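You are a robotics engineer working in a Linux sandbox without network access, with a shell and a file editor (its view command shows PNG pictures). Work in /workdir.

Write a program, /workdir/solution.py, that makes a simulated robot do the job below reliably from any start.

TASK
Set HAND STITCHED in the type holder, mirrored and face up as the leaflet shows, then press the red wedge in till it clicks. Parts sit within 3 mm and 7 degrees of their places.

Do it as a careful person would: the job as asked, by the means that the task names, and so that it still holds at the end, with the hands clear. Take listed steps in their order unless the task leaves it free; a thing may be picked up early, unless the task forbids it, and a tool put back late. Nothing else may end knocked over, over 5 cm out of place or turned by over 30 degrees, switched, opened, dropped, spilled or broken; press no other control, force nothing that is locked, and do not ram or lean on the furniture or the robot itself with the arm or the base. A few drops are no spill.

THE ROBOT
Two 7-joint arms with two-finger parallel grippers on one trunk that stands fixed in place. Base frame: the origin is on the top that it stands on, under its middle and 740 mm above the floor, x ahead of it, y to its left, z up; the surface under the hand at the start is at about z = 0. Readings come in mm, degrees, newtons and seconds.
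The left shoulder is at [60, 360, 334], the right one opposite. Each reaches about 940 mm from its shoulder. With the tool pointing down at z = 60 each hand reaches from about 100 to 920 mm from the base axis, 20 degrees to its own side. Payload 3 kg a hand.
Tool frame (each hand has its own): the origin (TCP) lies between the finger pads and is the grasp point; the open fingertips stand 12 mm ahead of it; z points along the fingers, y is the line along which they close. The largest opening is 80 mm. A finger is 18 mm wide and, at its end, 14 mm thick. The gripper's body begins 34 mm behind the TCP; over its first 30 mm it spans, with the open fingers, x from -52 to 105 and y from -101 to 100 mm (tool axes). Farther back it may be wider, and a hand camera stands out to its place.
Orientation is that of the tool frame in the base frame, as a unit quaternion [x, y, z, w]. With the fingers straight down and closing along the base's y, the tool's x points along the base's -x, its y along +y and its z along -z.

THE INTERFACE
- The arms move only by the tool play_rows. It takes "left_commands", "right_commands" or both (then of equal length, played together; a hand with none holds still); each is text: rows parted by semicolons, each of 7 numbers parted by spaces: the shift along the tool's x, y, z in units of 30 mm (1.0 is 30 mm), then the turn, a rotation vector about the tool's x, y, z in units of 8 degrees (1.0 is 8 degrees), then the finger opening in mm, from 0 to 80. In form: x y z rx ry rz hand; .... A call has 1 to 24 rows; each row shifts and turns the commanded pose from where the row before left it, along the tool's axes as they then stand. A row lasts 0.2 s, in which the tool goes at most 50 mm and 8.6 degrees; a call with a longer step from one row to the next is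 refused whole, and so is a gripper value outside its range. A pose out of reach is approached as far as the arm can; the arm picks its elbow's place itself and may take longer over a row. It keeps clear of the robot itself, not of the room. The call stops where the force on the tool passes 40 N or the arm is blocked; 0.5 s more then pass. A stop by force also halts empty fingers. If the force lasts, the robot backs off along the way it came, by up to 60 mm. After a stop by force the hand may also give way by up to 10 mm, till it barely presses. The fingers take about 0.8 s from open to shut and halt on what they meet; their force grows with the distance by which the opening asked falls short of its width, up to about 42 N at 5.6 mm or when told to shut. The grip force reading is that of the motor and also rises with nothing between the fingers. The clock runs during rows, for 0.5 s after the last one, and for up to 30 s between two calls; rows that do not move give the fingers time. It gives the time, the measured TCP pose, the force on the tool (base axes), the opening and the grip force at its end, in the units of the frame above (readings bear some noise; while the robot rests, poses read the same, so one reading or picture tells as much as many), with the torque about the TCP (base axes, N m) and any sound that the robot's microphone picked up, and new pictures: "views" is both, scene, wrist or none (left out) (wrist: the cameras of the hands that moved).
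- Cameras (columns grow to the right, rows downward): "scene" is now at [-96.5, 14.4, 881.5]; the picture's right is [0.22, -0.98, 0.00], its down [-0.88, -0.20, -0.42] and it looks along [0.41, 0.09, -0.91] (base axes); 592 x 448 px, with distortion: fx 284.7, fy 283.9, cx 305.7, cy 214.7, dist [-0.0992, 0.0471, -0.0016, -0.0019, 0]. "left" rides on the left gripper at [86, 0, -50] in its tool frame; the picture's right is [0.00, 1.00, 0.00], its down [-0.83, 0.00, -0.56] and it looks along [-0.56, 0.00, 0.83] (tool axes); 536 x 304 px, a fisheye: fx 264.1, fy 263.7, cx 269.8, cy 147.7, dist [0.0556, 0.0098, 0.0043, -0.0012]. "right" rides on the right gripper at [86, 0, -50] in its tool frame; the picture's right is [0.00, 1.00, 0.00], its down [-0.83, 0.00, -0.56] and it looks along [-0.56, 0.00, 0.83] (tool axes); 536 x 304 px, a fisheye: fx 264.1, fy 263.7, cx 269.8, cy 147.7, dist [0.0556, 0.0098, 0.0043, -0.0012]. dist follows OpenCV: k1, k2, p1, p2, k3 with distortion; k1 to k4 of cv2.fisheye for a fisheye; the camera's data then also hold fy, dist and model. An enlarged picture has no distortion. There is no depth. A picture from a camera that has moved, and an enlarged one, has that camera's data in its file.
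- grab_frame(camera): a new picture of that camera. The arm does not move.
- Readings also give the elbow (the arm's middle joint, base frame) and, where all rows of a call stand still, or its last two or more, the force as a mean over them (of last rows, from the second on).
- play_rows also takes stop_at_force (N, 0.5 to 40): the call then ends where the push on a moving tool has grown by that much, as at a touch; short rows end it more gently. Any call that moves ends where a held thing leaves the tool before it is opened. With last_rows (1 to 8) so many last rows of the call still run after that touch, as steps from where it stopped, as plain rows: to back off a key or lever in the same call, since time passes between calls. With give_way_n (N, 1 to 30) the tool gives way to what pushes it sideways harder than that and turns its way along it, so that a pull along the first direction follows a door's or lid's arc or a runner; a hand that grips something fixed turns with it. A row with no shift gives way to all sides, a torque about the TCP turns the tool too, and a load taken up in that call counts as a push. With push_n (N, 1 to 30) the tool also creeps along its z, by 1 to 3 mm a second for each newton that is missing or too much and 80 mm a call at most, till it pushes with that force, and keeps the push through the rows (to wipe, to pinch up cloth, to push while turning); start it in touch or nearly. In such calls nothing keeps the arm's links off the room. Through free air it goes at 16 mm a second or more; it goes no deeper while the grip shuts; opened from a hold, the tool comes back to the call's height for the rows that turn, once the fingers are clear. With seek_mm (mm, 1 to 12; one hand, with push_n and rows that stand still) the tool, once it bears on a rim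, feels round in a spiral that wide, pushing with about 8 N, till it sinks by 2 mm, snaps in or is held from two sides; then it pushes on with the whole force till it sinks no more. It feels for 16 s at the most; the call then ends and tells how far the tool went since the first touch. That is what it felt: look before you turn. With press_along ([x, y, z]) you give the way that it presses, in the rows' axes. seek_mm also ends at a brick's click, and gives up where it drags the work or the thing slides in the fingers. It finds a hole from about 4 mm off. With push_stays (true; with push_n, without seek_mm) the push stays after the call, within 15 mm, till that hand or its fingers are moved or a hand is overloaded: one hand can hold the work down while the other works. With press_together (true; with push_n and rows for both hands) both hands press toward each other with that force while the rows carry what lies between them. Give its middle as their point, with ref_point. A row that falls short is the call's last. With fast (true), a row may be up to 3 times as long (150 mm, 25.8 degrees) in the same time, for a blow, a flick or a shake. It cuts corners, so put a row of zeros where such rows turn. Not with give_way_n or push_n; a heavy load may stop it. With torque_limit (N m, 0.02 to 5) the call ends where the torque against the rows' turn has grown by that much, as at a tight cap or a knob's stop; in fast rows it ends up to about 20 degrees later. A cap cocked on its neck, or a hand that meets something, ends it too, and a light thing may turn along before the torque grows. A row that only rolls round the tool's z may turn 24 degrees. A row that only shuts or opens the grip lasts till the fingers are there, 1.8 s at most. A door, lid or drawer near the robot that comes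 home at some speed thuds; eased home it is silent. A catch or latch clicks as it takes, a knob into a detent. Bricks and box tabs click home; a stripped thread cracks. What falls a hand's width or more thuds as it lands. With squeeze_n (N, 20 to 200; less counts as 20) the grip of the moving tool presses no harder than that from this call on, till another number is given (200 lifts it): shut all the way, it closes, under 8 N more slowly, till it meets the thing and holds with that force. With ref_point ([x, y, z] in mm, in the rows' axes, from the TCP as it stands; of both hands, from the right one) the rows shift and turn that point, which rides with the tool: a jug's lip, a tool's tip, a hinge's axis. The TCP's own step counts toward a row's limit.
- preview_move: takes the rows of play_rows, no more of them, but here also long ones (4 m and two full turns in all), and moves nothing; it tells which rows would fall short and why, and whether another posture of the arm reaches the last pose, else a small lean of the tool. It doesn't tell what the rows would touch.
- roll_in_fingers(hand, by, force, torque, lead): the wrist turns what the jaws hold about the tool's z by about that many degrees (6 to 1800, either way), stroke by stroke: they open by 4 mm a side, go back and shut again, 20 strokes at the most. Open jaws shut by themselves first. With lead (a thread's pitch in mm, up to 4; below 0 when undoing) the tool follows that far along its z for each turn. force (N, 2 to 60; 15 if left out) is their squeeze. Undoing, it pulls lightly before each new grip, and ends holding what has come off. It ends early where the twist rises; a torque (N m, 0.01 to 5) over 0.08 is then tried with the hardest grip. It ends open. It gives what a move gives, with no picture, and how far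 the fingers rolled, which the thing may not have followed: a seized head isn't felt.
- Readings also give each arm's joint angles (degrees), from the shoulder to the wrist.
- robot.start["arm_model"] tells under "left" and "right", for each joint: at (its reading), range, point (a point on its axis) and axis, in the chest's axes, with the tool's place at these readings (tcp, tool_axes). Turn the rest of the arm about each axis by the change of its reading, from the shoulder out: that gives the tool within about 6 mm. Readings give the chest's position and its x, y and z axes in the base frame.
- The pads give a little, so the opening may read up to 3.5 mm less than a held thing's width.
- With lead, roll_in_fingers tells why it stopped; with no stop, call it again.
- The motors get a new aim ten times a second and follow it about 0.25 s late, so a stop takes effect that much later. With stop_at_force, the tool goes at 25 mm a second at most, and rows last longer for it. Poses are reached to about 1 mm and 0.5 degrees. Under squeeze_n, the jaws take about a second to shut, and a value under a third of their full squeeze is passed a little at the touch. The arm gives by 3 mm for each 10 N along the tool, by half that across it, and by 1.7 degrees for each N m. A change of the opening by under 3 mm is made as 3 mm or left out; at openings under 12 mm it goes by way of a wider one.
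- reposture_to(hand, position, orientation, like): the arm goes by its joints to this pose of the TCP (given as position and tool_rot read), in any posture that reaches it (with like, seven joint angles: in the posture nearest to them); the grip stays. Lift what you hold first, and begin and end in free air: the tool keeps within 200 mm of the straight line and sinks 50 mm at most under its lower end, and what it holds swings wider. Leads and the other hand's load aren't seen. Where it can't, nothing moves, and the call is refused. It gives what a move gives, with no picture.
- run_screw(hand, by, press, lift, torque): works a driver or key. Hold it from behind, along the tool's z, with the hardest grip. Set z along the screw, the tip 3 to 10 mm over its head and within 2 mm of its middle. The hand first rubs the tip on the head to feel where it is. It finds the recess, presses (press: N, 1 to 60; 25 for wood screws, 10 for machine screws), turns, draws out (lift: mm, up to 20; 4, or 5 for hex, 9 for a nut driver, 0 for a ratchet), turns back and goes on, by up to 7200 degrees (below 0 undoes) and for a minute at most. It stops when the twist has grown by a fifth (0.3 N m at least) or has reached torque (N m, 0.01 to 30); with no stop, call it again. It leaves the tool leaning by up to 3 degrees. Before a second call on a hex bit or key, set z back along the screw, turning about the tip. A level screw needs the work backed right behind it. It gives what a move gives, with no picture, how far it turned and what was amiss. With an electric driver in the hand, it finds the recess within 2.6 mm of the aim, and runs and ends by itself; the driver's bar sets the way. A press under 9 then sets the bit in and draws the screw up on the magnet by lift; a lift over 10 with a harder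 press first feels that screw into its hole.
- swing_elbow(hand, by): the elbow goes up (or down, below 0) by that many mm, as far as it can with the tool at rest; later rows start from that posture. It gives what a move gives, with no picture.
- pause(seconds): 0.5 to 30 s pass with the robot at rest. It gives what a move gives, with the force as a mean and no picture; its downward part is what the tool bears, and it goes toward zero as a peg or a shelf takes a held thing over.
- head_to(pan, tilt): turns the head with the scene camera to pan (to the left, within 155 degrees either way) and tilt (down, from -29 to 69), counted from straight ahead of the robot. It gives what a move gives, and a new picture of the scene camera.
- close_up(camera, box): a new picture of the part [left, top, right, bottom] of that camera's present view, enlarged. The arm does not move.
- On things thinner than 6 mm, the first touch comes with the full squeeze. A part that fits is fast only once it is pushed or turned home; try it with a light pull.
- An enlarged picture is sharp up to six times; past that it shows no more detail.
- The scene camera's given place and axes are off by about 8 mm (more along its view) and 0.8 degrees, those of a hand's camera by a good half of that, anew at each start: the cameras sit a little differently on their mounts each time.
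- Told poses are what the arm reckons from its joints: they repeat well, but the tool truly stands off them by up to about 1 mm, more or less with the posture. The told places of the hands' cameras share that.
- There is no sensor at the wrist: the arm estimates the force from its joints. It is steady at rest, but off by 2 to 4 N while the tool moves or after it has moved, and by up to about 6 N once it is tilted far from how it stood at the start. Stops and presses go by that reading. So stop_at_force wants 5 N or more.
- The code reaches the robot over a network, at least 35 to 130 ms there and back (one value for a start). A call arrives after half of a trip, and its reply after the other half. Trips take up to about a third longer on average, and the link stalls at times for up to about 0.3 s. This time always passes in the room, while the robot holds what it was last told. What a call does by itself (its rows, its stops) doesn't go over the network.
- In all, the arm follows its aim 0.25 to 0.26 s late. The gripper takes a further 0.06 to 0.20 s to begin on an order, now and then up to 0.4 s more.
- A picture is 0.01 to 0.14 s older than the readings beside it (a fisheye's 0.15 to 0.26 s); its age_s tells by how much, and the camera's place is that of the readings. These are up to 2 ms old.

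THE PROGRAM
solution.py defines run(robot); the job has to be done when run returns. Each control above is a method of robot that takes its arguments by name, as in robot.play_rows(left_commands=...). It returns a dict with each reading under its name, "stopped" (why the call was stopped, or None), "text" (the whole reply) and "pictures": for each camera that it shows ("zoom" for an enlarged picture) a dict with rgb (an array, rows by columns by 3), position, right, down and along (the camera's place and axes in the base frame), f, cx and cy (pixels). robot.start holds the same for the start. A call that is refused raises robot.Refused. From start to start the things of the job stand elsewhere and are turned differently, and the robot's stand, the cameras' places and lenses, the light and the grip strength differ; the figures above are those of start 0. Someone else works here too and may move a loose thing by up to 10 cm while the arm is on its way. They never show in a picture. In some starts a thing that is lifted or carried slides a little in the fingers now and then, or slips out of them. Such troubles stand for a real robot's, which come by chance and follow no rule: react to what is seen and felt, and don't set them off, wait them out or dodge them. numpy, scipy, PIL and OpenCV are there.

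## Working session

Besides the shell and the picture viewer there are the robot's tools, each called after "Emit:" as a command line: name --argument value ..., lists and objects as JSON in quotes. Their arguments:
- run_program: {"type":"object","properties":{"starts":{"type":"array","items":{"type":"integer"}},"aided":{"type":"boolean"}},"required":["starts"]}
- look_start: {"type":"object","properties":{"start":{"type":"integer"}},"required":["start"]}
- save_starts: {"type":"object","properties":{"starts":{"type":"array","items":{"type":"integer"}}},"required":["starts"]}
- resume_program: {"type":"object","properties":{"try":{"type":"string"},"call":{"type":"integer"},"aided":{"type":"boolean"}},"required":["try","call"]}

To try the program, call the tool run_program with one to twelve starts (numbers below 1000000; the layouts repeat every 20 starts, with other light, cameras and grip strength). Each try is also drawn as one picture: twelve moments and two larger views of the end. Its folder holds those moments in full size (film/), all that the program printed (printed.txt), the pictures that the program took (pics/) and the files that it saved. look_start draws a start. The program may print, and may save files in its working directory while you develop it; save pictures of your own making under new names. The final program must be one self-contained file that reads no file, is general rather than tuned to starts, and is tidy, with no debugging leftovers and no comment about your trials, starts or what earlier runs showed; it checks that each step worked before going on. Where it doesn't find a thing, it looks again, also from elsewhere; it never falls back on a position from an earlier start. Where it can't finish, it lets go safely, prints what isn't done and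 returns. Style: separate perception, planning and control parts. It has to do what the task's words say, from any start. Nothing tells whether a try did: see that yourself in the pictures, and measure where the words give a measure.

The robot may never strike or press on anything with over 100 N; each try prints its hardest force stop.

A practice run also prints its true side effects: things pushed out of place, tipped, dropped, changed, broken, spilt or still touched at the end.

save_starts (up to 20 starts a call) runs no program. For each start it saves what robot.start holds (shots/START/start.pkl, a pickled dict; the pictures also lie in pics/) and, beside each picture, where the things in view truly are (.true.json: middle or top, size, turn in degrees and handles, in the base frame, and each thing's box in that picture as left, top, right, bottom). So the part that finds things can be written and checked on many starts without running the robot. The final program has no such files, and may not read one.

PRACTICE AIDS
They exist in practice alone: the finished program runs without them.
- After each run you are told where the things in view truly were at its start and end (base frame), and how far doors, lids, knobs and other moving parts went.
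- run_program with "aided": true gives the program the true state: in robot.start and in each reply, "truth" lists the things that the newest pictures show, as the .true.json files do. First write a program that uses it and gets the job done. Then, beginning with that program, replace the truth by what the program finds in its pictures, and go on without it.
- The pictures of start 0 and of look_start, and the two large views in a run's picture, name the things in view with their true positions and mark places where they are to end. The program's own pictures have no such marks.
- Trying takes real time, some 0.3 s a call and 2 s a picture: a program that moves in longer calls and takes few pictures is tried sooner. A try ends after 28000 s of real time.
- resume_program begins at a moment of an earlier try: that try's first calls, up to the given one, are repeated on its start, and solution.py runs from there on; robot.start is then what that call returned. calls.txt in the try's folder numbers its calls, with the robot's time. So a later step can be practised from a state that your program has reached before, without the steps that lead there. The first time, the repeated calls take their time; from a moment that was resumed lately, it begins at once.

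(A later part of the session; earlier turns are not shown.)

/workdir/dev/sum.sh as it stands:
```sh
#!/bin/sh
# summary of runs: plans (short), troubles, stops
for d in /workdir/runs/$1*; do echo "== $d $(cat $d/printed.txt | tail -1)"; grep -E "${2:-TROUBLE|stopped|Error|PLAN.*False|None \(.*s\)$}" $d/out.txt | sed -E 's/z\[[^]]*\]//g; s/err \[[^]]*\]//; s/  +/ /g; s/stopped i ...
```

```bash
cd /workdir && dev/sum.sh 021_start107 "TROUBLE|DROP|PLAN|locate|passed its" 190 | head -120
```

```text
== /workdir/runs/021_start107 Not done: chaos. 4 of 16 parts are set; the wedge is not locked.
 73.3 #48 locate (v12, v13, v14) steel [338.8 440.3 5.5] => None (1.9s)
 104.5 #62 locate (v16, v17, v18) red [ 247.5 -200.5 16. ] => <# [ 247.6 -201.2 14.6] h77.6 m0.91> (2.1s)
 104.5 #62 PLAN 0 Carry(0.38 right <_ [359.1 308.7 14.9] h174.0 m0.89> [[359.1 308.7 28. ] h174.0 l-0.0] -> [[412.4 106.5 39. ] h166.4 l-0.0] True) (0.2s)
 132.0 #78 PLAN 1 Carry(0.39 right <D [355. 259.2 15.8] h-91.2 m0.90> [[355. 256.5 28. ] h88.8 l-0.0] -> [[396.7 110.3 39. ] h-13.4 l-0.0] True) (0.1s)
 153.6 #91 PLAN 2 Carry(0.81 left <E [ 340.9 -260.5 15.7] h-96.0 m0.87> [[ 340.6 -263.2 28. ] h-96.0 l-0.0] -> [[382.7 113.7 39. ] h166.8 l-0.0] True) (0.1s)
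 181.1 #107 PLAN 3 Carry(0.95 left <H [ 260.3 -231.4 15.7] h156.9 m0.84> [[ 262.8 -232.4 28. ] h156.9 l-0.0] -> [[370.2 117.2 39. ] h-13.6 l-0.0] True) (0.1s)
 189.8 #112 TROUBLE a piece slipped out of the fingers
 255.0 #152 locate (v40, v41, v42) steel [353.4 440. 5.5] => None (1.9s)
 265.9 #156 PLAN 3 Carry(0.94 left <H [ 260.8 -232.8 15.7] h159.1 m0.89> [[ 263.3 -233.8 28. ] h159.1 l-0.0] -> [[370.5 116.7 39. ] h-13.5 l-0.0] True) (0.2s)
 297.9 #173 PLAN 4 Carry(1.05 left <C [ 347. -211.5 15.7] h-92.2 m0.89> [[ 346.9 -214.2 28. ] h-92.2 l-0.0] -> [[355.3 120.8 39. ] h166.5 l-0.0] True) (0.1s)
 308.1 #179 TROUBLE a piece slipped out of the fingers
 369.1 #218 locate (v57, v58, v59) steel [356.8 440.5 5.5] => None (2.0s)
 399.4 #232 locate (v61, v62, v63) red [ 232.7 -225.6 16. ] => <# [ 232.4 -226.7 14.4] h-13.0 m0.92> (2.4s)
 399.4 #232 PLAN 4 Carry(1.03 left <C [ 347.1 -213.5 15.8] h-89.4 m0.86> [[ 347.1 -216.2 28. ] h-89.4 l-0.0] -> [[356.7 119.6 39. ] h166.4 l-0.0] True) (0.1s)
 415.6 #240 TROUBLE the left arm falls short
 511.8 #306 TROUBLE the left arm falls short
 588.9 #359 locate (v92, v93, v94) brass [ 313.5 -408.4 7. ] => None (4.0s)
 743.0 #450 locate (v112, v113, v114) brass [372. 115. 26.8] => <? [372.1 116.7 28.3] h167.0 m0.89> (3.6s)
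 743.0 #450 PLAN 3 Carry(4.59 right <? [372.1 116.7 28.3] h167.0 m0.89> [[371.6 114.6 42.5] h-13.7 l-0.0] -> [[409.9 -0.1 21.4] h46.3 l-0.3] False) (0.6s)
 789.2 #474 locate (v117, v118, v119) brass [409.1 0.5 7.9] => <? [409.5 0.3 7. ] h133.3 m0.96> (4.0s)
 789.2 #474 PLAN 3 Carry(1.46 right <H [363.5 358.7 15.7] h91.2 m0.93> [[363.6 356. 28. ] h91.2 l-0.0] -> [[370.4 116.8 39. ] h-13.6 l-0.0] True) (0.1s)
 815.6 #487 PLAN 4 Carry(1.31 left <C [ 347.2 -214.8 15.8] h-89.1 m0.90> [[ 347.2 -217.5 28. ] h-89.1 l-0.0] -> [[355. 120.1 39. ] h166.6 l-0.0] True) (0.1s)
 833.6 #496 DROP C [378. 116. 0.] -67.59267343853597
 835.2 #497 TROUBLE chaos
 912.7 #547 locate (v136, v137, v138) brass [380.3 115.3 26.8] => None (3.6s)
 934.9 #556 locate (v140, v141, v142) brass [382.6 117.3 26.8] => None (3.4s)
 960.7 #570 locate (v144, v145, v146) brass [371.1 114.8 26.8] => None (3.4s)
1002.2 #590 locate (v149, v150, v151) brass [408.2 0.7 7.9] => <? [409.6 0.4 7.5] h29.1 m0.93> (3.5s)
1200.8 #706 locate (v174, v175, v176) brass [ 314. -408.2 7. ] => None (3.7s)
1215.8 #712 locate (v177, v178, v179) brass [ 287.1 -392.4 7. ] => None (3.8s)
1232.5 #718 locate (v180, v181, v182) brass [ 303.4 -394.7 7. ] => None (3.8s)
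1299.4 #753 locate (v188, v189, v190) brass [378.2 114.5 30. ] => None (3.7s)
1314.4 #759 locate (v191, v192, v193) brass [356.9 119.6 30. ] => None (4.7s)
1330.7 #765 locate (v194, v195, v196) brass [399.6 109.3 30. ] => None (3.3s)
1347.6 #772 locate (v197, v198, v199) brass [335.5 124.8 30. ] => None (4.0s)
1367.5 #779 locate (v200, v201, v202) brass [421. 104.1 30. ] => None (3.7s)
1385.1 #786 locate (v203, v204, v205) brass [314.1 130. 30. ] => None (3.7s)
1399.4 #792 locate (v206, v207, v208) brass [292.7 135.2 30. ] => None (3.8s)
1416.5 #799 locate (v209, v210, v211) brass [271.3 140.3 30. ] => None (3.6s)
1430.4 #805 locate (v212, v213, v214) brass [249.9 145.5 30. ] => None (4.2s)
1450.1 #812 locate (v215, v216, v217) brass [228.6 150.7 30. ] => None (3.9s)
1467.6 #819 locate (v218, v219, v220) brass [207.2 155.9 30. ] => None (3.6s)
1467.6 #819 PLAN 2 Carry(2.94 right <? [409.6 0.4 7.5] h29.1 m0.93> [[409.6 0.4 15.5] h136.3 l-0.0] -> [[330. -0. 15.9] h16.3 l-0.3] False) (1.2s)
1517.6 #842 locate (v223, v224, v225) brass [328.9 0.3 7.9] => <? [329.1 0.3 7.2] h-52.9 m0.89> (3.6s)
1517.6 #842 PLAN 2 Carry(1.09 left <? [329.1 0.3 7.2] h-52.9 m0.89> [[339.9 3.4 16.7] h-163.9 l-30.0] -> [[292.1 -7.2 24.6] h-73.9 l50.0] False) (0.2s)
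1550.6 #857 PLAN 2 None (0.0s)
1550.6 #857 TROUBLE there is no way to take the type E
1796.9 #1011 locate (v260, v261, v262) brass [ 283.8 -391.2 7. ] => None (3.7s)
1813.5 #1017 locate (v263, v264, v265) brass [ 312.1 -406.6 7. ] => None (3.6s)
1831.0 #1024 locate (v266, v267, v268) brass [ 294.7 -391.1 7.9] => None (3.6s)
1927.7 #1083 locate (v279, v280, v281) brass [356.8 119.9 30. ] => None (3.8s)
1949.4 #1090 locate (v282, v283, v284) brass [335.4 125. 30. ] => None (3.8s)
1968.5 #1099 locate (v285, v286, v287) brass [378.2 114.7 30. ] => None (3.1s)
1991.1 #1109 locate (v288, v289, v290) brass [314. 130.2 30. ] => None (4.4s)
2010.5 #1116 locate (v291, v292, v293) brass [399.6 109.6 30. ] => None (2.8s)
2026.5 #1123 locate (v294, v295, v296) brass [292.6 135.3 30. ] => None (4.1s)
2047.5 #1131 locate (v297, v298, v299) brass [421. 104.4 30. ] => None (3.3s)
2065.0 #1138 locate (v300, v301, v302) brass [271.3 140.5 30. ] => None (3.9s)
2085.4 #1145 locate (v303, v304, v305) brass [249.9 145.6 30. ] => None (3.7s)
2104.4 #1152 locate (v306, v307, v308) brass [228.5 150.8 30. ] => None (3.4s)
2122.9 #1159 locate (v309, v310, v311) brass [207.1 155.9 30. ] => None (3.6s)
2122.9 #1159 PLAN 4 None (0.0s)
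2122.9 #1159 TROUBLE there is no way to take the type C
2241.8 #1230 locate (v328, v329, v330) brass [381.3 117.5 26.8] => None (3.3s)
2315.9 #1272 locate (v338, v339, v340) brass [373.5 115.1 23. ] => None (3.3s)
2464.2 #1357 locate (v357, v358, v359) brass [ 299.2 -395.7 7. ] => None (3.3s)
2478.8 #1364 locate (v360, v361, v362) brass [ 283.5 -393.7 7. ] => None (3.3s)
2492.8 #1370 locate (v363, v364, v365) brass [ 310.7 -406.6 7. ] => None (3.4s)
2544.6 #1394 locate (v369, v370, v371) brass [206.9 156. 30. ] => None (3.4s)
2561.8 #1401 locate (v372, v373, v374) brass [228.3 150.9 30. ] => <I [220.1 152.7 20.2] h-13.8 m0.63> (4.0s)
2579.1 #1408 locate (v375, v376, v377) brass [249.7 145.7 30. ] => None (3.7s)
2598.3 #1415 locate (v378, v379, v380) brass [271.1 140.6 30. ] => None (3.9s)
2610.5 #1421 locate (v381, v382, v383) brass [292.5 135.4 30. ] => None (4.2s)
2626.9 #1428 locate (v384, v385, v386) brass [313.8 130.3 30. ] => None (4.0s)
2642.0 #1434 locate (v387, v388, v389) brass [335.2 125.1 30. ] => None (4.3s)
2655.6 #1440 locate (v390, v391, v392) brass [356.6 120. 30. ] => None (4.4s)
2673.9 #1447 locate (v393, v394, v395) brass [378. 114.9 30. ] => None (3.6s)
2696.3 #1457 locate (v396, v397, v398) brass [399.4 109.7 30. ] => None (3.1s)
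2718.2 #1467 locate (v399, v400, v401) brass [420.8 104.6 30. ] => None (3.4s)
2718.2 #1467 PLAN 2 None (0.1s)
2718.2 #1467 TROUBLE there is no way to take the type E
2800.7 #1518 locate (v413, v414, v415) brass [377.3 115.6 26.8] => None (3.5s)
2829.0 #1532 locate (v417, v418, v419) brass [381.4 114. 23.9] => <? [373.1 115.9 26.9] h167.1 m0.63> (3.4s)
2850.6 #1540 locate (v421, v422, v423) brass [385.1 123.5 26.8] => None (3.3s)
3077.5 #1669 locate (v449, v450, v451) brass [ 313.9 -408.2 7. ] => None (3.5s)
3092.5 #1675 locate (v452, v453, v454) brass [ 287.1 -392.3 7. ] => None (3.7s)
3149.8 #1704 locate (v459, v460, v461) brass [421.1 104.4 30. ] => None (3.4s)
3172.3 #1714 locate (v462, v463, v464) brass [399.7 109.6 30. ] => <? [385. 111.4 19.5] h-14.2 m0.62> (3.0s)
3191.2 #1723 locate (v465, v466, v467) brass [378.3 114.7 30. ] => None (3.2s)
3207.2 #1730 locate (v468, v469, v470) brass [356.9 119.9 30. ] => None (3.7s)
3227.0 #1737 locate (v471, v472, v473) brass [335.5 125. 30. ] => None (4.3s)
3245.2 #1744 locate (v474, v475, v476) brass [314.1 130.2 30. ] => None (4.1s)
3262.2 #1751 locate (v477, v478, v479) brass [292.7 135.3 30. ] => None (4.1s)
3284.5 #1759 locate (v480, v481, v482) brass [271.3 140.5 30. ] => None (4.1s)
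3305.8 #1767 locate (v483, v484, v485) brass [249.9 145.6 30. ] => None (4.1s)
3326.3 #1774 locate (v486, v487, v488) brass [228.6 150.8 30. ] => None (3.9s)
3346.2 #1781 locate (v489, v490, v491) brass [207.2 155.9 30. ] => None (4.8s)
3346.2 #1781 PLAN 2 Carry(2.07 right <? [373.1 115.9 26.9] h167.1 m0.63> [[373.1 115.9 38.1] h-12.9 l-0.0] -> [[409.8 -0.2 22. ] h47.1 l-1.4] False) (0.8s)
3361.3 #1787 TROUBLE a piece slipped out of the fingers
3445.1 #1839 locate (v504, v505, v506) brass [402.8 14.5 7.9] => <? [403.3 14.1 7.2] h100.0 m0.93> (4.0s)
3464.8 #1847 locate (v507, v508, v509) brass [367.2 117.3 26.8] => <? [370.3 115.4 32.4] h166.9 m0.66> (4.1s)
3479.8 #1854 PLAN 3 Carry(2.45 right <? [370.3 115.4 32.4] h166.9 m0.66> [[365.2 115.8 40.2] h166.9 l-0.0] -> [[226.1 43.6 14.6] h136.9 l2.1] False) (0.7s)
3510.2 #1871 PLAN 3 Carry(1.13 right <H [227.3 41.8 10.8] h137.6 m0.82> [[225.3 43.6 23. ] h137.6 l-0.0] -> [[370.8 116.5 39. ] h166.4 l-0.0] True) (0.2s)
3534.1 #1887 PLAN 4 Carry(4.61 right <? [403.3 14.1 7.2] h100.0 m0.93> [[401.7 14. 16.7] h4.9 l25.0] -> [[228.5 40.7 17.3] h-25.1 l24.5] False) (1.8s)
3578.4 #1908 locate (v520, v521, v522) brass [229.1 40.5 7.9] => <? [229.6 40.3 7.8] h88.4 m0.88> (4.1s)
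3578.4 #1908 PLAN 4 Carry(1.48 left <? [229.6 40.3 7.8] h88.4 m0.88> [[239.7 35.5 17.4] h154.6 l-30.0] -> [[226.8 33.3 24.5] h-115.4 l50.0] False) (0.2s)
3621.5 #1926 PLAN 4 Carry(2.07 right <C [228.9 37.8 10.8] h153.8 m0.80> [[226.5 39. 23. ] h153.8 l-0.0] -> [[357.2 119.6 39. ] h166.4 l-0.0] True) (0.1s)
3637.7 #1935 DROP C [379.7 117.3 0. ] -66.71028740662476
3639.2 #1936 TROUBLE chaos
```

```bash
cd /workdir && awk '$1>=399 && $1<=745' runs/021_start107/out.txt | sed -E 's/z\[[^]]*\]//g; s/  +/ /g' | cut -c1-260 | head -90
```

```text
 399.4 #231 move left [[ 224.4 -220.9 106.6] h-30.0 l-0.0] 5 err [ 0.3 0.1 -0.1 0.3 0.1 0.1] F [ 0. -1.4 -1.6] gap 80.0 q [ 88 29 -14 116 12 37 36] 
 399.4 #232 locate (v61, v62, v63) red [ 232.7 -225.6 16. ] => <# [ 232.4 -226.7 14.4] h-13.0 m0.92> (2.4s)
 399.4 #232 PLAN 4 Carry(1.03 left <C [ 347.1 -213.5 15.8] h-89.4 m0.86> [[ 347.1 -216.2 28. ] h-89.4 l-0.0] -> [[356.7 119.6 39. ] h166.4 l-0.0] True) (0.1s)
 404.5 #233 move left [[ 347.1 -216.2 76. ] h-89.4 l-0.0] 5 err [ 0. 0.4 -0.4 -0.2 -0. 0.3] F [-0.8 -2.6 -0.4] gap 25.0 q [ 68 37 -4 105 4 38 -29] 
 404.5 #234 find_again v64 <C [ 347.1 -213.5 15.8] h-89.4 m0.86> => <C [ 347.3 -214.3 15.8] h-88.9 m0.85> (0.0s)
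 407.8 #235 move left [[ 347.4 -217. 28. ] h-88.9 l-0.0] 6 9.0 err [-0.1 -0.3 -0.5 -0.1 0.1 0.1] F [-1.6 -0.4 -1. ] gap 25.0 q [ 67 43 -4 104 4 34 -28] 
 409.4 #236 move left 0 err [0. 0. 0. 0. 0. 0.] F [-1.7 -0.3 -1.2] gap 15.2 q [ 67 43 -4 104 4 34 -28] 
 410.5 #237 move left [[ 347.4 -217. 60. ] h-88.9 l-0.0] 1 err [ 0. 0. -0.4 -0.1 0.1 0.1] F [-1.3 -1.2 -1.7] gap 15.2 q [ 68 39 -5 105 5 36 -29] 
 413.7 #238 move left [[375.4 127.2 62.4] h-171.8 l-0.0] 5 err [ 0.1 -0.4 -1.9 -0.3 -0. 0.4] F [-2.7 -3. 4.7] gap 15.2 q [ 25 11 10 157 -8 12 -130] 
 414.7 #239 move left [[375.4 127.2 62.4] h-171.8 l-0.0] 1 err [ 0.2 0.1 -1.9 0.1 0.1 0. ] F [-1.5 0.3 6.7] gap 15.2 q [ 25 11 9 156 -9 13 -129] 
 415.6 #240 move left [[375.4 127.2 62.4] h-171.8 l-0.0] 1 err [ 0.4 0.2 -1.9 0.1 0. 0. ] F [-2.8 1.1 12.8] gap 15.2 q [ 25 11 9 156 -9 13 -129] 
 415.6 #240 TROUBLE the left arm falls short
 416.6 #241 move left [[375.8 127.1 75. ] h-171.9 l0.0] 1 err [-0.8 0.2 5.4 0.1 -0.1 -0.1] F [-2. -1.3 -3. ] gap 15.2 q [ 25 10 10 157 -8 14 -130] 
 417.6 #242 move left [[375.8 127.1 75. ] h-171.9 l0.0] 1 err [-0. 0.2 0.6 0.1 -0.1 -0.1] F [-1.8 -0.4 -1.9] gap 15.2 q [ 24 9 10 157 -7 15 -130] 
 420.9 #243 move left [[ 347.4 -217.1 60.4] h-88.9 l0.1] 5 err [-0.3 1.4 -0.3 0.2 -0.1 -0. ] F [-0.9 -2.3 -0.2] gap 15.2 q [ 66 39 -3 104 4 37 -28] 
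 423.6 #244 move left [[ 347.4 -217.1 27.9] h-88.9 l0.1] 6 6.0 err [-0.4 1. -0.4 0.2 -0.1 -0. ] F [-1.9 -1.9 -0.6] gap 15.2 q [ 66 43 -3 103 4 34 -28] 
 425.1 #245 move left 0 err [0. 0. 0. 0. 0. 0.] F [-1.8 -2.1 -0.4] gap 24.2 q [ 66 43 -3 103 4 34 -28] 
 426.5 #246 move left [[ 347.4 -217.1 75.9] h-88.9 l0.1] 1 err [-0.3 0.8 -0.4 0.2 -0.1 -0. ] F [-2.3 -1.3 -1.6] gap 24.2 q [ 66 37 -3 105 3 38 -27] 
 427.2 #247 move left [[ 347.6 -217.2 76. ] h-88.9 l0.1] 1 err [-0.3 0.6 -0.3 0.1 -0.1 -0. ] F [-2.2 -1.5 -1.6] gap 24.2 q [ 66 37 -3 105 3 38 -27] 
 428.6 #248 move left [[ 347.8 -217.3 200. ] h-88.9 l0.0] 1 err [-0.2 0.3 -0.5 0.1 -0. -0. ] F [-1.6 -1.3 -1.5] gap 24.2 q [ 65 25 -2 104 1 51 -26] 
 431.5 #249 reposture_to None [ -1. -38. 0. 120. 0. 98. -0.]
 432.9 #250 reposture_to None [-20. -25. -1. 145. -10. 87. -18.]
 434.1 #251 move left [[329.3 500. 313.1] h-0.0 l28.0] 1 err [ 0.1 -0.4 0.2 0.1 0.1 0. ] F [-1.5 -1.8 -1. ] gap 80.0 q [-20 -25 -1 145 -10 87 -18] 
 435.8 #253 reposture_to None [ 10. -33. 1. 151. 5. 90. 9.]
 436.5 #254 move left [[309.3 295. 313.1] h-0.0 l28.0] 1 err [-0.2 -0.2 -0.2 -0.1 -0.1 0.1] F [-2.6 -0.2 -0.3] gap 80.0 q [ 10 -33 1 151 5 90 9] 
 438.3 #256 reposture_to None [ 42. -19. 4. 140. 3. 80. 4.]
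 439.1 #257 move left [[303.6 97.1 311.4] h-40.0 l20.0] 1 err [ 0. 0.2 0.1 0.1 0.2 -0.1] F [-1.5 -1.1 0.6] gap 80.0 q [ 42 -19 4 140 3 80 4] 
 441.3 #259 reposture_to None [ -1. -38. 0. 120. 0. 98. -0.]
 442.8 #260 reposture_to None [ 26. -26. 2. 146. 13. 86. 23.]
 443.5 #261 move right [[ 309.3 -185. 313.1] h-0.0 l28.0] 1 err [ 0.4 -0.1 0.5 0.1 0. 0. ] F [-1.1 -0.8 -0.1] gap 80.0 q [ 25 -26 2 146 13 86 23] 
 445.9 #263 reposture_to None [ 51. -5. 3. 125. 5. 80. 13.]
 447.4 #264 move right [[303.6 12.9 311.4] h40.0 l20.0] 1 err [-0.3 0. -0. 0.1 0.2 0.2] F [-0.5 -0.8 0. ] gap 80.0 q [ 51 -4 3 124 5 80 13] 
 447.4 #265 spot_holder (v65, v66, v67, v68, v69) => [[312. 130. 0.] h165.0 l0.0] (0.6s)
 447.4 #265 spot_trays (v65, v66, v67, v68, v69) => ([[309. 313. 0.] h85.0 l0.0], [[ 294. -206. 0.] h82.5 l0.0]) (0.9s)
 452.4 #266 reposture_to None [ -1. -38. 0. 120. 0. 98. -1.]
 455.2 #267 reposture_to None [ 67. 29. 2. 94. -12. 86. -18.]
 456.0 #268 move right [[312. 157.5 212.9] h90.0 l30.0] 3 err [-0.1 0.1 0. -0.2 -0. 0.1] F [0.7 0. 1. ] gap 80.0 q [ 67 29 2 94 -11 86 -18] 
 456.0 #270 fit_holder (v70, v71) [[312. 130. 0.] h165.0 l0.0] => ([[313.8 130.4 0. ] h166.5 l0.0], 0.64) (0.2s)
 456.0 #270 find_set v70 0 nominal -101.5 => <_ [-101.5 0. 25.9] h-0.0 m0.82> (0.0s)
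 456.0 #270 find_set v70 1 nominal -89.0 => <D [-88.5 -0. 26.8] h0.0 m0.94> (0.0s)
 456.0 #270 find_set v70 2 nominal -75.0 => <E [-74.5 -0.5 26.8] h0.0 m0.94> (0.0s)
 456.0 #270 find_set v70 3 nominal -61.0 => None (0.0s)
 457.8 #271 move right [[373.1 150.9 139.9] h90.0 l30.0] 3 err [-0.3 -0.3 0.2 -0.2 -0. 0.1] F [0.5 0.4 0.9] gap 80.0 q [ 63 38 0 90 -13 79 -22] 
 457.8 #272 find_set v72 3 nominal -61.0 => None (0.0s)
 459.1 #273 move right [[373.2 151. 200. ] h89.9 l30.0] 1 err [-0.2 -0.2 -0.3 -0.1 -0. 0.1] F [0.1 0.1 0.6] gap 80.0 q [ 62 33 0 89 -13 86 -23] 
 462.0 #274 reposture_to None [ -1. -38. 0. 120. 0. 98. -0.]
 465.1 #275 reposture_to None [54. 44. 9. 74. 24. 71. 66.]
 466.1 #276 move right [[338.4 305.1 193. ] h-15.0 l30.0] 3 err [ 0.8 0.1 -0.1 -0.1 -0.1 -0.3] F [-0.2 -0.9 -1.9] gap 80.0 q [54 44 9 75 24 70 66] 
 466.1 #277 find_pieces v73 => (<H [363.5 358.9 15.8] h91.1 m0.93>, <T [260.4 317.7 15.8] h-95.1 m0.93>, <P [310. 313.5 15.7] h-99.3 m0.93>, <N [256.4 268.2 15.8] h87.4 m0.89>, <A [305.8 264.1 15.8] h-87.9 m0.88>, <D [264.6 367.2 15.8] h-92.5 m0.85>, <_ [314.1
 469.4 #278 move right [[338.2 305.2 200. ] h-14.9 l30.0] 1 err [ 0.3 0. 0. -0.1 -0. -0.2] F [ 0.3 -0.6 -1.4] gap 80.0 q [54 44 9 74 24 71 66] 
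 472.6 #279 reposture_to None [ -1. -38. 0. 120. 0. 98. -1.]
 474.3 #280 reposture_to None [ 31. -10. 2. 149. 1. 71. 1.]
 475.3 #281 move right [[ 320.4 -190.8 193. ] h30.0 l30.0] 3 err [-0.4 0.3 0.3 -0.1 0.1 -0. ] F [ 0.2 -0.8 1.4] gap 80.0 q [ 31 -9 2 150 2 70 1] 
 475.3 #282 find_pieces v74 => (<L [ 296.8 -206.2 15.8] h-93.1 m0.88>, <T [ 302.5 -156.9 15.7] h-101.8 m0.92>, <C [ 347.1 -214.5 15.8] h-89.1 m0.90>, <I [ 339.7 -173.1 15.8] h51.1 m0.83>, <S [ 253.1 -151.4 15.7] h-94.1 m0.85>, <# [ 232.2 -226.5 16. ] h77.8 m0.
 477.9 #283 move right [[ 373.7 -199.1 193. ] h30.0 l30.0] 3 err [-0.3 -0. -0. -0.1 0.1 -0. ] F [-0.1 -0.4 -0.9] gap 80.0 q [ 28 -3 -1 142 -1 71 -2] 
 477.9 #284 find_pieces v75 => () (0.1s)
 479.1 #285 move right [[ 376.4 -204.8 193. ] h30.0 l30.0] 3 err [ 0.2 0.2 -0.1 0. 0.1 -0.1] F [-0.3 -1. -1.4] gap 80.0 q [ 28 -3 -1 142 -2 71 -2] 
 479.1 #286 find_pieces v76 => () (0.1s)
 480.3 #287 move right [[ 376.3 -204.8 200. ] h30.0 l30.0] 1 err [ 0.8 -0.1 -0.3 0. 0.1 -0.1] F [ 0.5 0.1 -0.4] gap 80.0 q [ 28 -4 -1 142 -2 72 -2] 
 482.2 #288 reposture_to None [ -1. -38. 0. 120. 0. 98. -0.]
 484.5 #289 reposture_to None [ 51. -3. 2. 142. -26. 63. -35.]
 485.4 #290 move right [[342.1 -80.6 193. ] h105.0 l30.0] 3 err [-0.2 0.1 0.2 -0. -0.1 0.1] F [-0.3 -1. 1. ] gap 80.0 q [ 51 -2 2 143 -26 62 -34] 
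 485.4 #291 find_pieces v77 => () (0.1s)
 486.6 #292 move right [[342.1 -80.6 200. ] h105.0 l30.0] 1 err [ 0.2 0.1 0.1 0.2 -0. 0.1] F [-0.5 -1.3 0.6] gap 80.0 q [ 51 -3 3 142 -26 63 -35] 
 489.1 #293 reposture_to None [ -1. -38. 0. 120. 0. 98. -0.]
 492.2 #294 reposture_to None [64. 41. 5. 76. 8. 91. 22.]
 493.2 #295 move left [[ 261.5 -241.5 193. ] h-45.0 l30.0] 3 err [-0.1 -0.3 0. -0.2 -0.4 0.1] F [-1.1 -1.4 0.1] gap 80.0 q [64 42 5 76 8 90 22] 
 493.2 #296 find_pieces v78 => () (0.1s)
 494.4 #297 move left [[ 261.5 -241.6 200. ] h-45.0 l29.9] 1 err [ 0.2 -0.1 -0.1 -0.1 -0.2 0.1] F [-0.9 -2.4 -1.9] gap 80.0 q [64 41 5 76 8 91 22] 
 497.4 #298 reposture_to None [ -1. -38. 0. 120. 0. 98. -1.]
 500.1 #299 reposture_to None [ 68. 32. -5. 96. -36. 51. -79.]
 501.1 #300 move left [[ 430.6 -227.9 193. ] h-165.0 l30.0] 3 err [-0.2 -0.5 -0.2 -0.1 0. -0.1] F [-0.7 0.4 -0.2] gap 80.0 q [ 68 32 -5 97 -36 50 -78] 
 501.1 #301 find_pieces v79 => () (0.1s)
 502.3 #302 move left [[ 430.5 -227.8 200. ] h-165.0 l30.0] 1 err [-0.2 -0.4 0.2 -0. 0. -0.1] F [-1.5 -0.8 0. ] gap 80.0 q [ 67 32 -5 97 -36 51 -79] 
 505.0 #303 reposture_to None [ -1. -38. 0. 120. 0. 98. -0.]
 510.2 #304 move left [[ 323.6 -345.2 193. ] h-150.0 l30.0] 5 err [-0.2 -0. -0.4 0.2 -7.4 0.1] F [-1.8 -1. -1. ] gap 80.0 q [ 64 53 20 60 -38 79 -62] 
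 511.0 #305 move left [[ 323.6 -345.2 193. ] h-150.0 l30.0] 1 err [ 0.3 -0. -0.1 0.3 -7.2 0.2] F [-1.7 -1. -1. ] gap 80.0 q [ 64 53 20 60 -38 79 -62] 
 511.8 #306 move left [[ 323.6 -345.2 193. ] h-150.0 l30.0] 1 err [ 0.3 -0. -0.1 0.3 -7.2 0.2] F [-1.9 -1. -1. ] gap 80.0 q [ 64 53 20 60 -38 79 -62] 
 511.8 #306 TROUBLE the left arm falls short
 512.5 #307 move left [[ 323.8 -345.1 193.2] h-150.0 l22.8] 1 err [0. 0. 0. 0. 0. 0.] F [-1.9 -1.1 -1. ] gap 80.0 q [ 64 53 20 60 -38 79 -62] 
 513.3 #308 move left [[ 323.8 -345.1 193.2] h-150.0 l22.8] 1 err [0. 0. 0. 0. 0. 0.] F [-1.7 -0.9 -1. ] gap 80.0 q [ 64 53 20 60 -38 79 -62] 
 514.3 #309 move left [[ 323.8 -345.1 200. ] h-150.0 l22.8] 1 err [0.2 0. 0.2 0. 0. 0. ] F [-1.2 -2.2 -0.8] gap 80.0 q [ 64 53 20 60 -38 80 -63] 
 517.6 #310 reposture_to None [ -1. -38. 0. 120. 0. 98. -0.]
 519.0 #311 reposture_to None [-20. -25. -0. 145. -10. 87. -18.]
 519.8 #312 move left [[329.3 500. 313.1] h-0.0 l28.0] 1 err [-0.1 -0.4 0.2 0. -0.2 -0.1] F [-2.1 -1.2 -3. ] gap 80.0 q [-20 -26 0 145 -10 86 -18] 
 521.5 #314 reposture_to None [ 9. -33. 1. 151. 5. 90. 9.]
 522.3 #315 move left [[309.3 295. 313.1] h-0.0 l28.0] 1 err [-0.2 -0.2 -0.3 -0.2 -0.1 -0.1] F [-1. -1.1 -2.5] gap 80.0 q [ 9 -33 1 151 5 90 9] 
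 524.2 #317 reposture_to None [ 42. -19. 4. 140. 3. 79. 4.]
 524.9 #318 move left [[303.6 97.1 311.4] h-40.0 l20.0] 1 err [-0.2 -0.2 0.3 -0.1 -0.2 -0. ] F [-2. -1. -1.6] gap 80.0 q [ 42 -20 4 140 3 79 4] 
 527.0 #320 reposture_to None [ -1. -38. 0. 120. 0. 98. -0.]
```

```bash
cd /workdir && cat dev/show.py; python dev/show.py 3 0.8 021_start107:70,72,112,135,136,137
```

```text
# python dev/show.py cols scale run:n,n run:n ...
exec(open('/workdir/dev/ld.py').read())
ims=[]
for arg in sys.argv[3:]:
    run,ns=arg.split(':'); L,V=runlog(run)
    for n in map(int,ns.split(',')): ims.append(label(bgr(V[n]),f'{run[4:]} v{n}'))
sheet(ims,int(sys.argv[1]),scale=float(sys.argv[2]))
```

View /workdir/v.png

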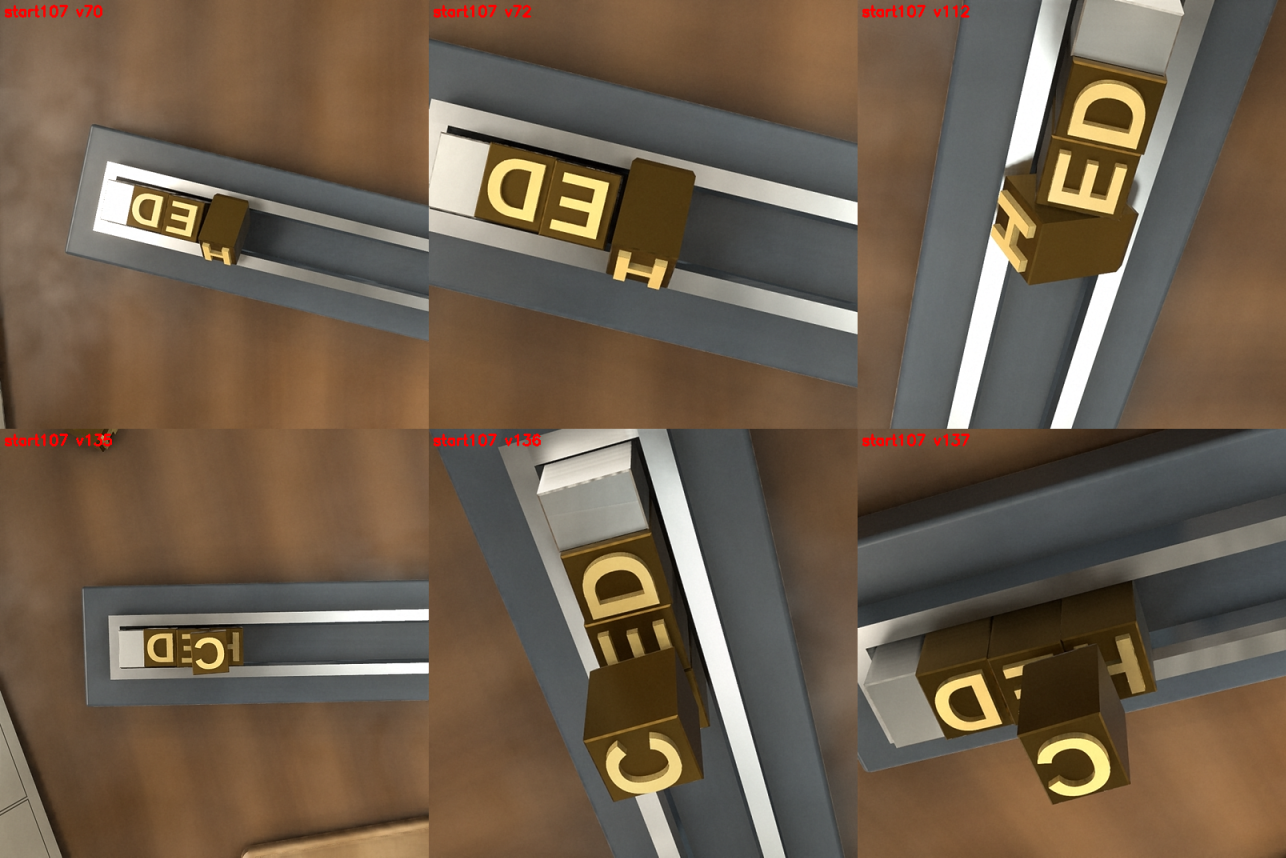

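```bash
cd /workdir && for s in 101 103; do dev/sum.sh 021_start$s "TROUBLE|DROP|PLAN.*(False|None)|locate|passed its" 150 | sed -E 's/\(v[0-9, v]*\)//; s/ +\[/ [/g'; done | cut -c1-130 | awk '!/=> None/ || ++n%4==0'
```

```text
== /workdir/runs/021_start101 The line is set and the wedge has clicked in.
 63.6 #47 locate  red [ 252.4 -119. 13. ] => <# [ 251.9 -119.4 11.7] h-138.9 m0.91> (2.2s)
 123.7 #77 TROUBLE a piece slipped out of the fingers
 179.0 #116 locate  red [ 252.4 -118.8 13. ] => <# [ 252. -119.3 11.6] h-58.0 m0.91> (2.1s)
 224.2 #136 locate  brass [383.2 175.3 7.9] => <? [383.8 175.5 8.4] h87.3 m0.91> (3.9s)
 224.2 #136 PLAN 1 Carry(3.43 right <D [233.7 433.4 15.8] h-87.9 m0.89> [[233.7 431.9 26.8] h-177.9 l-0.0] -> [[310. 220. 22.] h12
 328.1 #191 DROP H [358.1 70.9 0. ] -55.5830897710458
 329.7 #192 TROUBLE chaos
 384.6 #231 locate  red [ 252.3 -118.8 13. ] => <# [ 252.1 -119.2 11.7] h-58.0 m0.91> (2.1s)
 419.5 #246 locate  brass [293.5 311.2 12. ] => <? [293.3 311.5 12.7] h-69.3 m0.96> (4.2s)
 444.9 #258 locate  brass [356. 80.8 23.9] => <? [356.6 81.8 28.9] h160.8 m0.86> (4.2s)
 471.1 #270 locate  brass [383.3 174.7 7.9] => <? [383.7 175.5 8.6] h-8.6 m0.92> (4.1s)
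 471.1 #270 PLAN 3 Carry(4.58 right <? [356.6 81.8 28.9] h160.8 m0.86> [[357.8 85.1 44.5] h160.8 l-0.0] -> [[310. 200. 24.4] h160.
 485.3 #274 TROUBLE the fingers met something beside a type
 538.7 #312 locate  red [ 252.3 -118.9 13. ] => <# [ 251.9 -119.2 11.9] h-139.2 m0.92> (2.3s)
 575.0 #327 locate  brass [293.7 309.5 9.5] => <? [293.2 311.4 12.2] h110.9 m0.91> (4.1s)
 608.4 #342 locate  brass [383.2 174.5 7.9] => <? [384.2 175.2 8.4] h26.6 m0.88> (3.7s)
 622.3 #348 locate  brass [354.7 80.1 23.9] => <? [355.3 80.7 28.3] h161.0 m0.87> (4.0s)
 622.3 #348 PLAN 3 Carry(5.03 right <? [355.3 80.7 28.3] h161.0 m0.87> [[354.6 78.6 42.5] h160.9 l-0.0] -> [[270. 220. 21.2] h160.
 672.5 #372 locate  brass [270.4 220.1 7.9] => <? [270.7 219.8 8.2] h160.2 m0.93> (3.8s)
 672.5 #372 PLAN 3 Carry(5.06 right <H [333.2 432.8 15.8] h95.9 m0.86> [[332.8 429.8 26.3] h-86.6 l25.0] -> [[327.4 241.3 21.3] h1
 753.8 #413 move left [[359.8 88.2 57.1] h-2.1 l-0.0] 1 F [-0.1 -2.2 5.6] gap 15.1 q [ 75 15 -27 153 27 15 21] STOP 2 (left hand):
 753.8 #413 TROUBLE the left arm was stopped: STOP 2 (left hand): the force on the tool passed its limit at 40 N (the readings are
 821.5 #459 locate  red [ 252.5 -118.7 13. ] => <# [ 251.9 -119.3 11.6] h-58.0 m0.90> (2.1s)
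 855.8 #474 locate  brass [293.7 311.5 12. ] => <? [293.4 311.6 12.5] h-69.4 m0.94> (3.8s)
1020.4 #568 locate  brass [350.3 138.4 7. ] => <? [351. 138.6 7.7] h-22.5 m0.88> (3.5s)
1037.2 #575 locate  brass [383. 174.5 7.9] => <? [383.9 175.2 8.5] h54.8 m0.91> (3.9s)
1131.9 #630 locate  brass [270.6 219.6 7.9] => <? [271. 220.1 7.9] h-19.5 m0.90> (3.6s)
1131.9 #630 PLAN 3 Carry(2.18 right <? [383.9 175.2 8.5] h54.8 m0.91> [[383.9 175.2 16.5] h111.0 l-0.0] -> [[350. 220. 15.8] h141.
1182.9 #654 locate  brass [348.5 220.4 7.9] => <? [349.7 220.5 8.5] h-111.0 m0.84> (3.6s)
1182.9 #654 PLAN 3 Carry(0.80 right <? [349.7 220.5 8.5] h-111.0 m0.84> [[358.5 213.5 18.1] h141.4 l-30.0] -> [[404.2 184.7 24.6] 
1216.2 #669 PLAN 3 Carry(2.43 right <? [271. 220.1 7.9] h-19.5 m0.90> [[271. 220.1 15.8] h71.1 l-0.0] -> [[310. 220. 15.8] h41.1 l
1270.3 #695 locate  brass [309.5 219.7 7.9] => <? [309.4 220. 8.1] h-37.8 m0.92> (3.7s)
1270.3 #695 PLAN 3 Carry(0.99 right <? [309.4 220. 8.1] h-37.8 m0.92> [[317.9 227.4 17.6] h-139.0 l-30.0] -> [[277. 217.6 24.5] h-
1351.8 #733 DROP C [377.4 81.7 0. ] -69.88743244899854
1353.3 #734 TROUBLE chaos
1410.4 #773 locate  red [ 252.4 -119. 13. ] => <# [ 252.1 -119. 11.9] h-58.0 m0.92> (2.0s)
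1444.6 #788 locate  brass [294.5 310.1 9.5] => <? [293.3 311.7 12.4] h110.7 m0.91> (3.6s)
1478.0 #803 locate  brass [402.6 163.6 7.9] => <? [403.4 163.7 7.7] h-75.1 m0.87> (3.6s)
1497.1 #810 locate  brass [351.1 138.5 7. ] => <? [351.1 138.8 7.7] h-22.7 m0.90> (3.5s)
1528.2 #823 locate  brass [403. 178. 10.8] => <D [408.7 181.7 11.4] h-128.5 m0.96> (3.2s)
1728.4 #940 PLAN 4 Carry(3.98 right <? [351.1 138.8 7.7] h-22.7 m0.90> [[351.1 138.8 15.2] h67.3 l-0.0] -> [[330. 200. 14.5] h67.3
1775.1 #964 locate  brass [329.3 200.2 7. ] => <? [328.8 200.5 7.4] h-22.6 m0.88> (3.7s)
1775.1 #964 PLAN 4 Carry(1.31 right <? [328.8 200.5 7.4] h-22.6 m0.88> [[339.1 196.1 17.9] h157.4 l-30.0] -> [[258.3 221.1 24.6] h
1810.7 #980 PLAN 4 Carry(4.83 right <? [293.3 311.7 12.4] h110.7 m0.91> [[294. 312. 21.4] h110.7 l-0.0] -> [[370. 240. 16.] h110.7
1863.5 #1007 locate  brass [368.8 240.4 7. ] => <? [369.4 240.9 7.6] h110.8 m0.95> (4.0s)
1863.5 #1007 PLAN 4 Carry(1.67 right <? [369.4 240.9 7.6] h110.8 m0.95> [[373.4 230.4 18.1] h110.8 l-30.0] -> [[287. 187.8 24.5] h
1899.6 #1022 PLAN 4 Carry(5.61 right <? [403.4 163.7 7.7] h-75.1 m0.87> [[402.7 163.7 16.2] h86.1 l-0.0] -> [[310. 240. 16.4] h86.
1947.2 #1046 locate  brass [310.2 239.1 7.9] => <? [309.4 239.1 7.7] h1.1 m0.88> (3.7s)
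1947.2 #1046 PLAN 4 Carry(1.21 right <? [309.4 239.1 7.7] h1.1 m0.88> [[320.6 238.2 17.3] h175.6 l-30.0] -> [[343.8 184.2 24.6] h1
2046.5 #1103 PLAN 7 Carry(2.38 right <T [233.9 384.2 15.8] h-90.4 m0.94> [[233.9 384.2 27. ] h179.6 l-0.0] -> [[350. 220. 22.] h14
2165.1 #1174 PLAN 11 Carry(1.99 right <N [233.6 334.4 15.8] h92.0 m0.93> [[233.6 334.4 27. ] h-178.0 l-0.0] -> [[350. 220. 22.] h1
2260.2 #1231 PLAN 14 Carry(4.10 right <_ [283.3 433.4 14.9] h95.2 m0.92> [[283.5 432. 24.6] h-174.8 l-0.0] -> [[330. 220. 19.8] h1
2312.0 #1260 PLAN 15 Carry(1.91 left <# [ 252.1 -119. 11.9] h-58.0 m0.92> [[ 257.8 -128.3 21.3] h-58.0 l45.0] -> [[ 257.3 -139.7 2
2359.6 #1281 TROUBLE the right arm was stopped: STOP 4 (right hand): the arm was blocked (forearm on something outside); the comma
== /workdir/runs/021_start103 The line is set and the wedge has clicked in.
 110.5 #70 PLAN 2 Carry(2.37 left <E [ 365.4 -272.8 15.7] h167.5 m0.85> [[ 365.4 -272.8 27. ] h-102.5 l-0.0] -> [[370. -60. 22.] h
 186.9 #111 DROP H [248.3 79.7 0. ] -69.26599497276491
 188.5 #112 TROUBLE chaos
 266.6 #160 locate  brass [265.3 4.9 7. ] => <? [265.2 3.9 7. ] h2.6 m0.88> (3.9s)
 266.6 #160 PLAN 3 Carry(2.42 left <H [ 247.7 -275.9 15.8] h99.2 m0.89> [[ 247.7 -275.9 27. ] h-170.8 l-0.0] -> [[390. -60. 22.] h
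 311.6 #182 TROUBLE the type H is not where it was
 382.8 #226 locate  steel [ 296.6 -269.1 14.9] => <_ [ 297.9 -269.6 14.7] h100.6 m0.86> (2.3s)
 423.0 #247 locate  brass [266.4 3.7 7. ] => <? [265.8 4.2 8.1] h-177.0 m0.85> (4.1s)
 474.0 #272 DROP C [258.7 80.5 0. ] -59.53252730043049
 475.6 #273 TROUBLE chaos
 547.9 #317 locate  steel [ 296.7 -269.2 14.9] => <_ [ 297.7 -269.6 14.7] h100.7 m0.91> (2.3s)
 580.1 #334 locate  brass [237.9 12.8 7.9] => <? [238. 12.9 8.5] h91.0 m0.84> (3.5s)
 594.0 #340 locate  brass [264.2 -3.5 7. ] => <? [263.8 -3.4 6.4] h-152.8 m0.92> (3.6s)
 594.0 #340 PLAN 4 Carry(3.10 left <? [238. 12.9 8.5] h91.0 m0.84> [[233.2 11.5 16.4] h-171.6 l-0.0] -> [[308.1 -64.7 15.8] h-111.
 650.4 #367 locate  brass [310. -60.7 7.9] => <? [310.4 -60.4 8.8] h172.8 m0.93> (4.0s)
 650.4 #367 PLAN 4 Carry(0.53 right <? [310.4 -60.4 8.8] h172.8 m0.93> [[314.6 -50. 18.3] h68.2 l45.0] -> [[317.3 -58.9 24.5] h-17
 747.7 #417 PLAN 6 Carry(2.19 left <I [ 254.3 -194.8 15.8] h174.2 m0.88> [[ 254.3 -194.8 27. ] h-95.8 l-0.0] -> [[390. -60. 22.] h
 802.1 #447 PLAN 7 Carry(2.84 right <T [254.7 326.3 15.8] h-90.8 m0.91> [[255.4 321.3 27. ] h89.2 l-0.0] -> [[289.9 175. 22. ] h89
 910.3 #506 PLAN 10 Carry(4.73 right <D [254.8 375.9 15.8] h-88.0 m0.86> [[254.9 374.5 26.8] h-178.0 l-0.0] -> [[330. 180. 22.] h1
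 986.4 #545 DROP N [345.8 93.6 0. ] 30.97592254345645
 988.0 #546 TROUBLE chaos
1059.7 #593 locate  steel [ 375.9 -171.7 7.9] => None (1.9s)
1132.3 #629 locate  brass [337.2 97.6 23.9] => None (3.4s)
1214.5 #666 locate  brass [264.4 -3.6 7. ] => <? [263.9 -3.5 6.3] h-152.9 m0.94> (3.7s)
1245.6 #681 locate  steel [295. 128. 9.9] => None (1.9s)
1339.3 #727 locate  steel [339.1 63.7 5.5] => None (1.5s)
1373.8 #746 move right [[491.6 117.9 96.1] h90.0 l-0.0] 3 F [-2.1 -1.2 -0.9] gap 80.0 q [ 44 29 4 106 -3 46 -40] STOP 3 (right han
1373.8 #746 TROUBLE the right arm was stopped: STOP 3 (right hand): the force on the tool passed its limit at 40 N (the readings a
1476.7 #816 locate  brass [355. 96.6 26.8] => <D [354.3 95.5 26.5] h5.8 m0.93> (3.7s)
1534.5 #843 locate  brass [264.6 -3.7 7. ] => <? [264. -3.7 6.6] h-153.0 m0.93> (3.7s)
1638.0 #895 locate  steel [293. 52. 9.9] => None (2.0s)
1753.5 #952 locate  steel [194. 120. 9.9] => None (1.8s)
1898.1 #1024 locate  brass [ 313.7 -408.5 7. ] => None (3.8s)
2000.0 #1075 locate  brass [402.1 100.8 30. ] => <I [413.2 100.1 21.4] h5.6 m0.61> (3.5s)
2032.0 #1088 locate  brass [380.2 98.6 30. ] => None (3.6s)
2100.0 #1116 locate  brass [336.4 94.3 30. ] => <? [336. 98.9 43.2] h161.5 m0.91> (3.0s)
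2113.5 #1122 locate  steel [336.4 94.3 30. ] => <_ [332. 95.4 28.7] h99.9 m0.78> (1.4s)
2113.5 #1122 PLAN 9 Carry(1.06 right <? [336. 98.9 43.2] h161.5 m0.91> [[336. 98.9 53.4] h161.5 l-0.0] -> [[369.5 -37.6 16.9] h101
2166.4 #1149 locate  brass [370.4 -40.7 7. ] => <? [370.6 -40.6 6.9] h101.5 m0.90> (3.8s)
2166.4 #1149 PLAN 9 Carry(1.98 right <D [354.3 95.5 26.5] h5.8 m0.93> [[354.3 95.5 38.1] h-174.2 l-0.0] -> [[349.9 180.1 22.4] h12
2204.4 #1166 PLAN 9 Carry(3.24 right <_ [332. 95.4 28.7] h99.9 m0.78> [[332. 95.4 38.1] h-174.2 l-0.0] -> [[289.8 180.3 17.3] h125
2214.5 #1171 TROUBLE a spacer is not where it was
2308.9 #1234 locate  brass [264.6 -3.7 7. ] => <? [263.7 -3.4 6.8] h-152.9 m0.86> (3.7s)
2331.4 #1243 locate  brass [371.2 -40.7 4.5] => <? [370.5 -40.5 7.2] h101.7 m0.87> (3.1s)
2360.5 #1259 PLAN 11 Carry(1.19 right <? [370.5 -40.5 7.2] h101.7 m0.87> [[368.3 -29.6 17.6] h101.7 l45.0] -> [[337.8 -42.6 24.5] 
2442.7 #1302 PLAN 13 Carry(0.85 left <? [263.7 -3.4 6.8] h-152.9 m0.86> [[253.7 -8.5 17.3] h-152.9 l45.0] -> [[277. -24.5 24.5] h1
2504.5 #1335 PLAN 14 Carry(2.13 right <_ [354.2 327. 14.9] h-1.5 m0.81> [[354.2 327. 24.8] h88.5 l-0.0] -> [[350. 180. 19.8] h88.5
```

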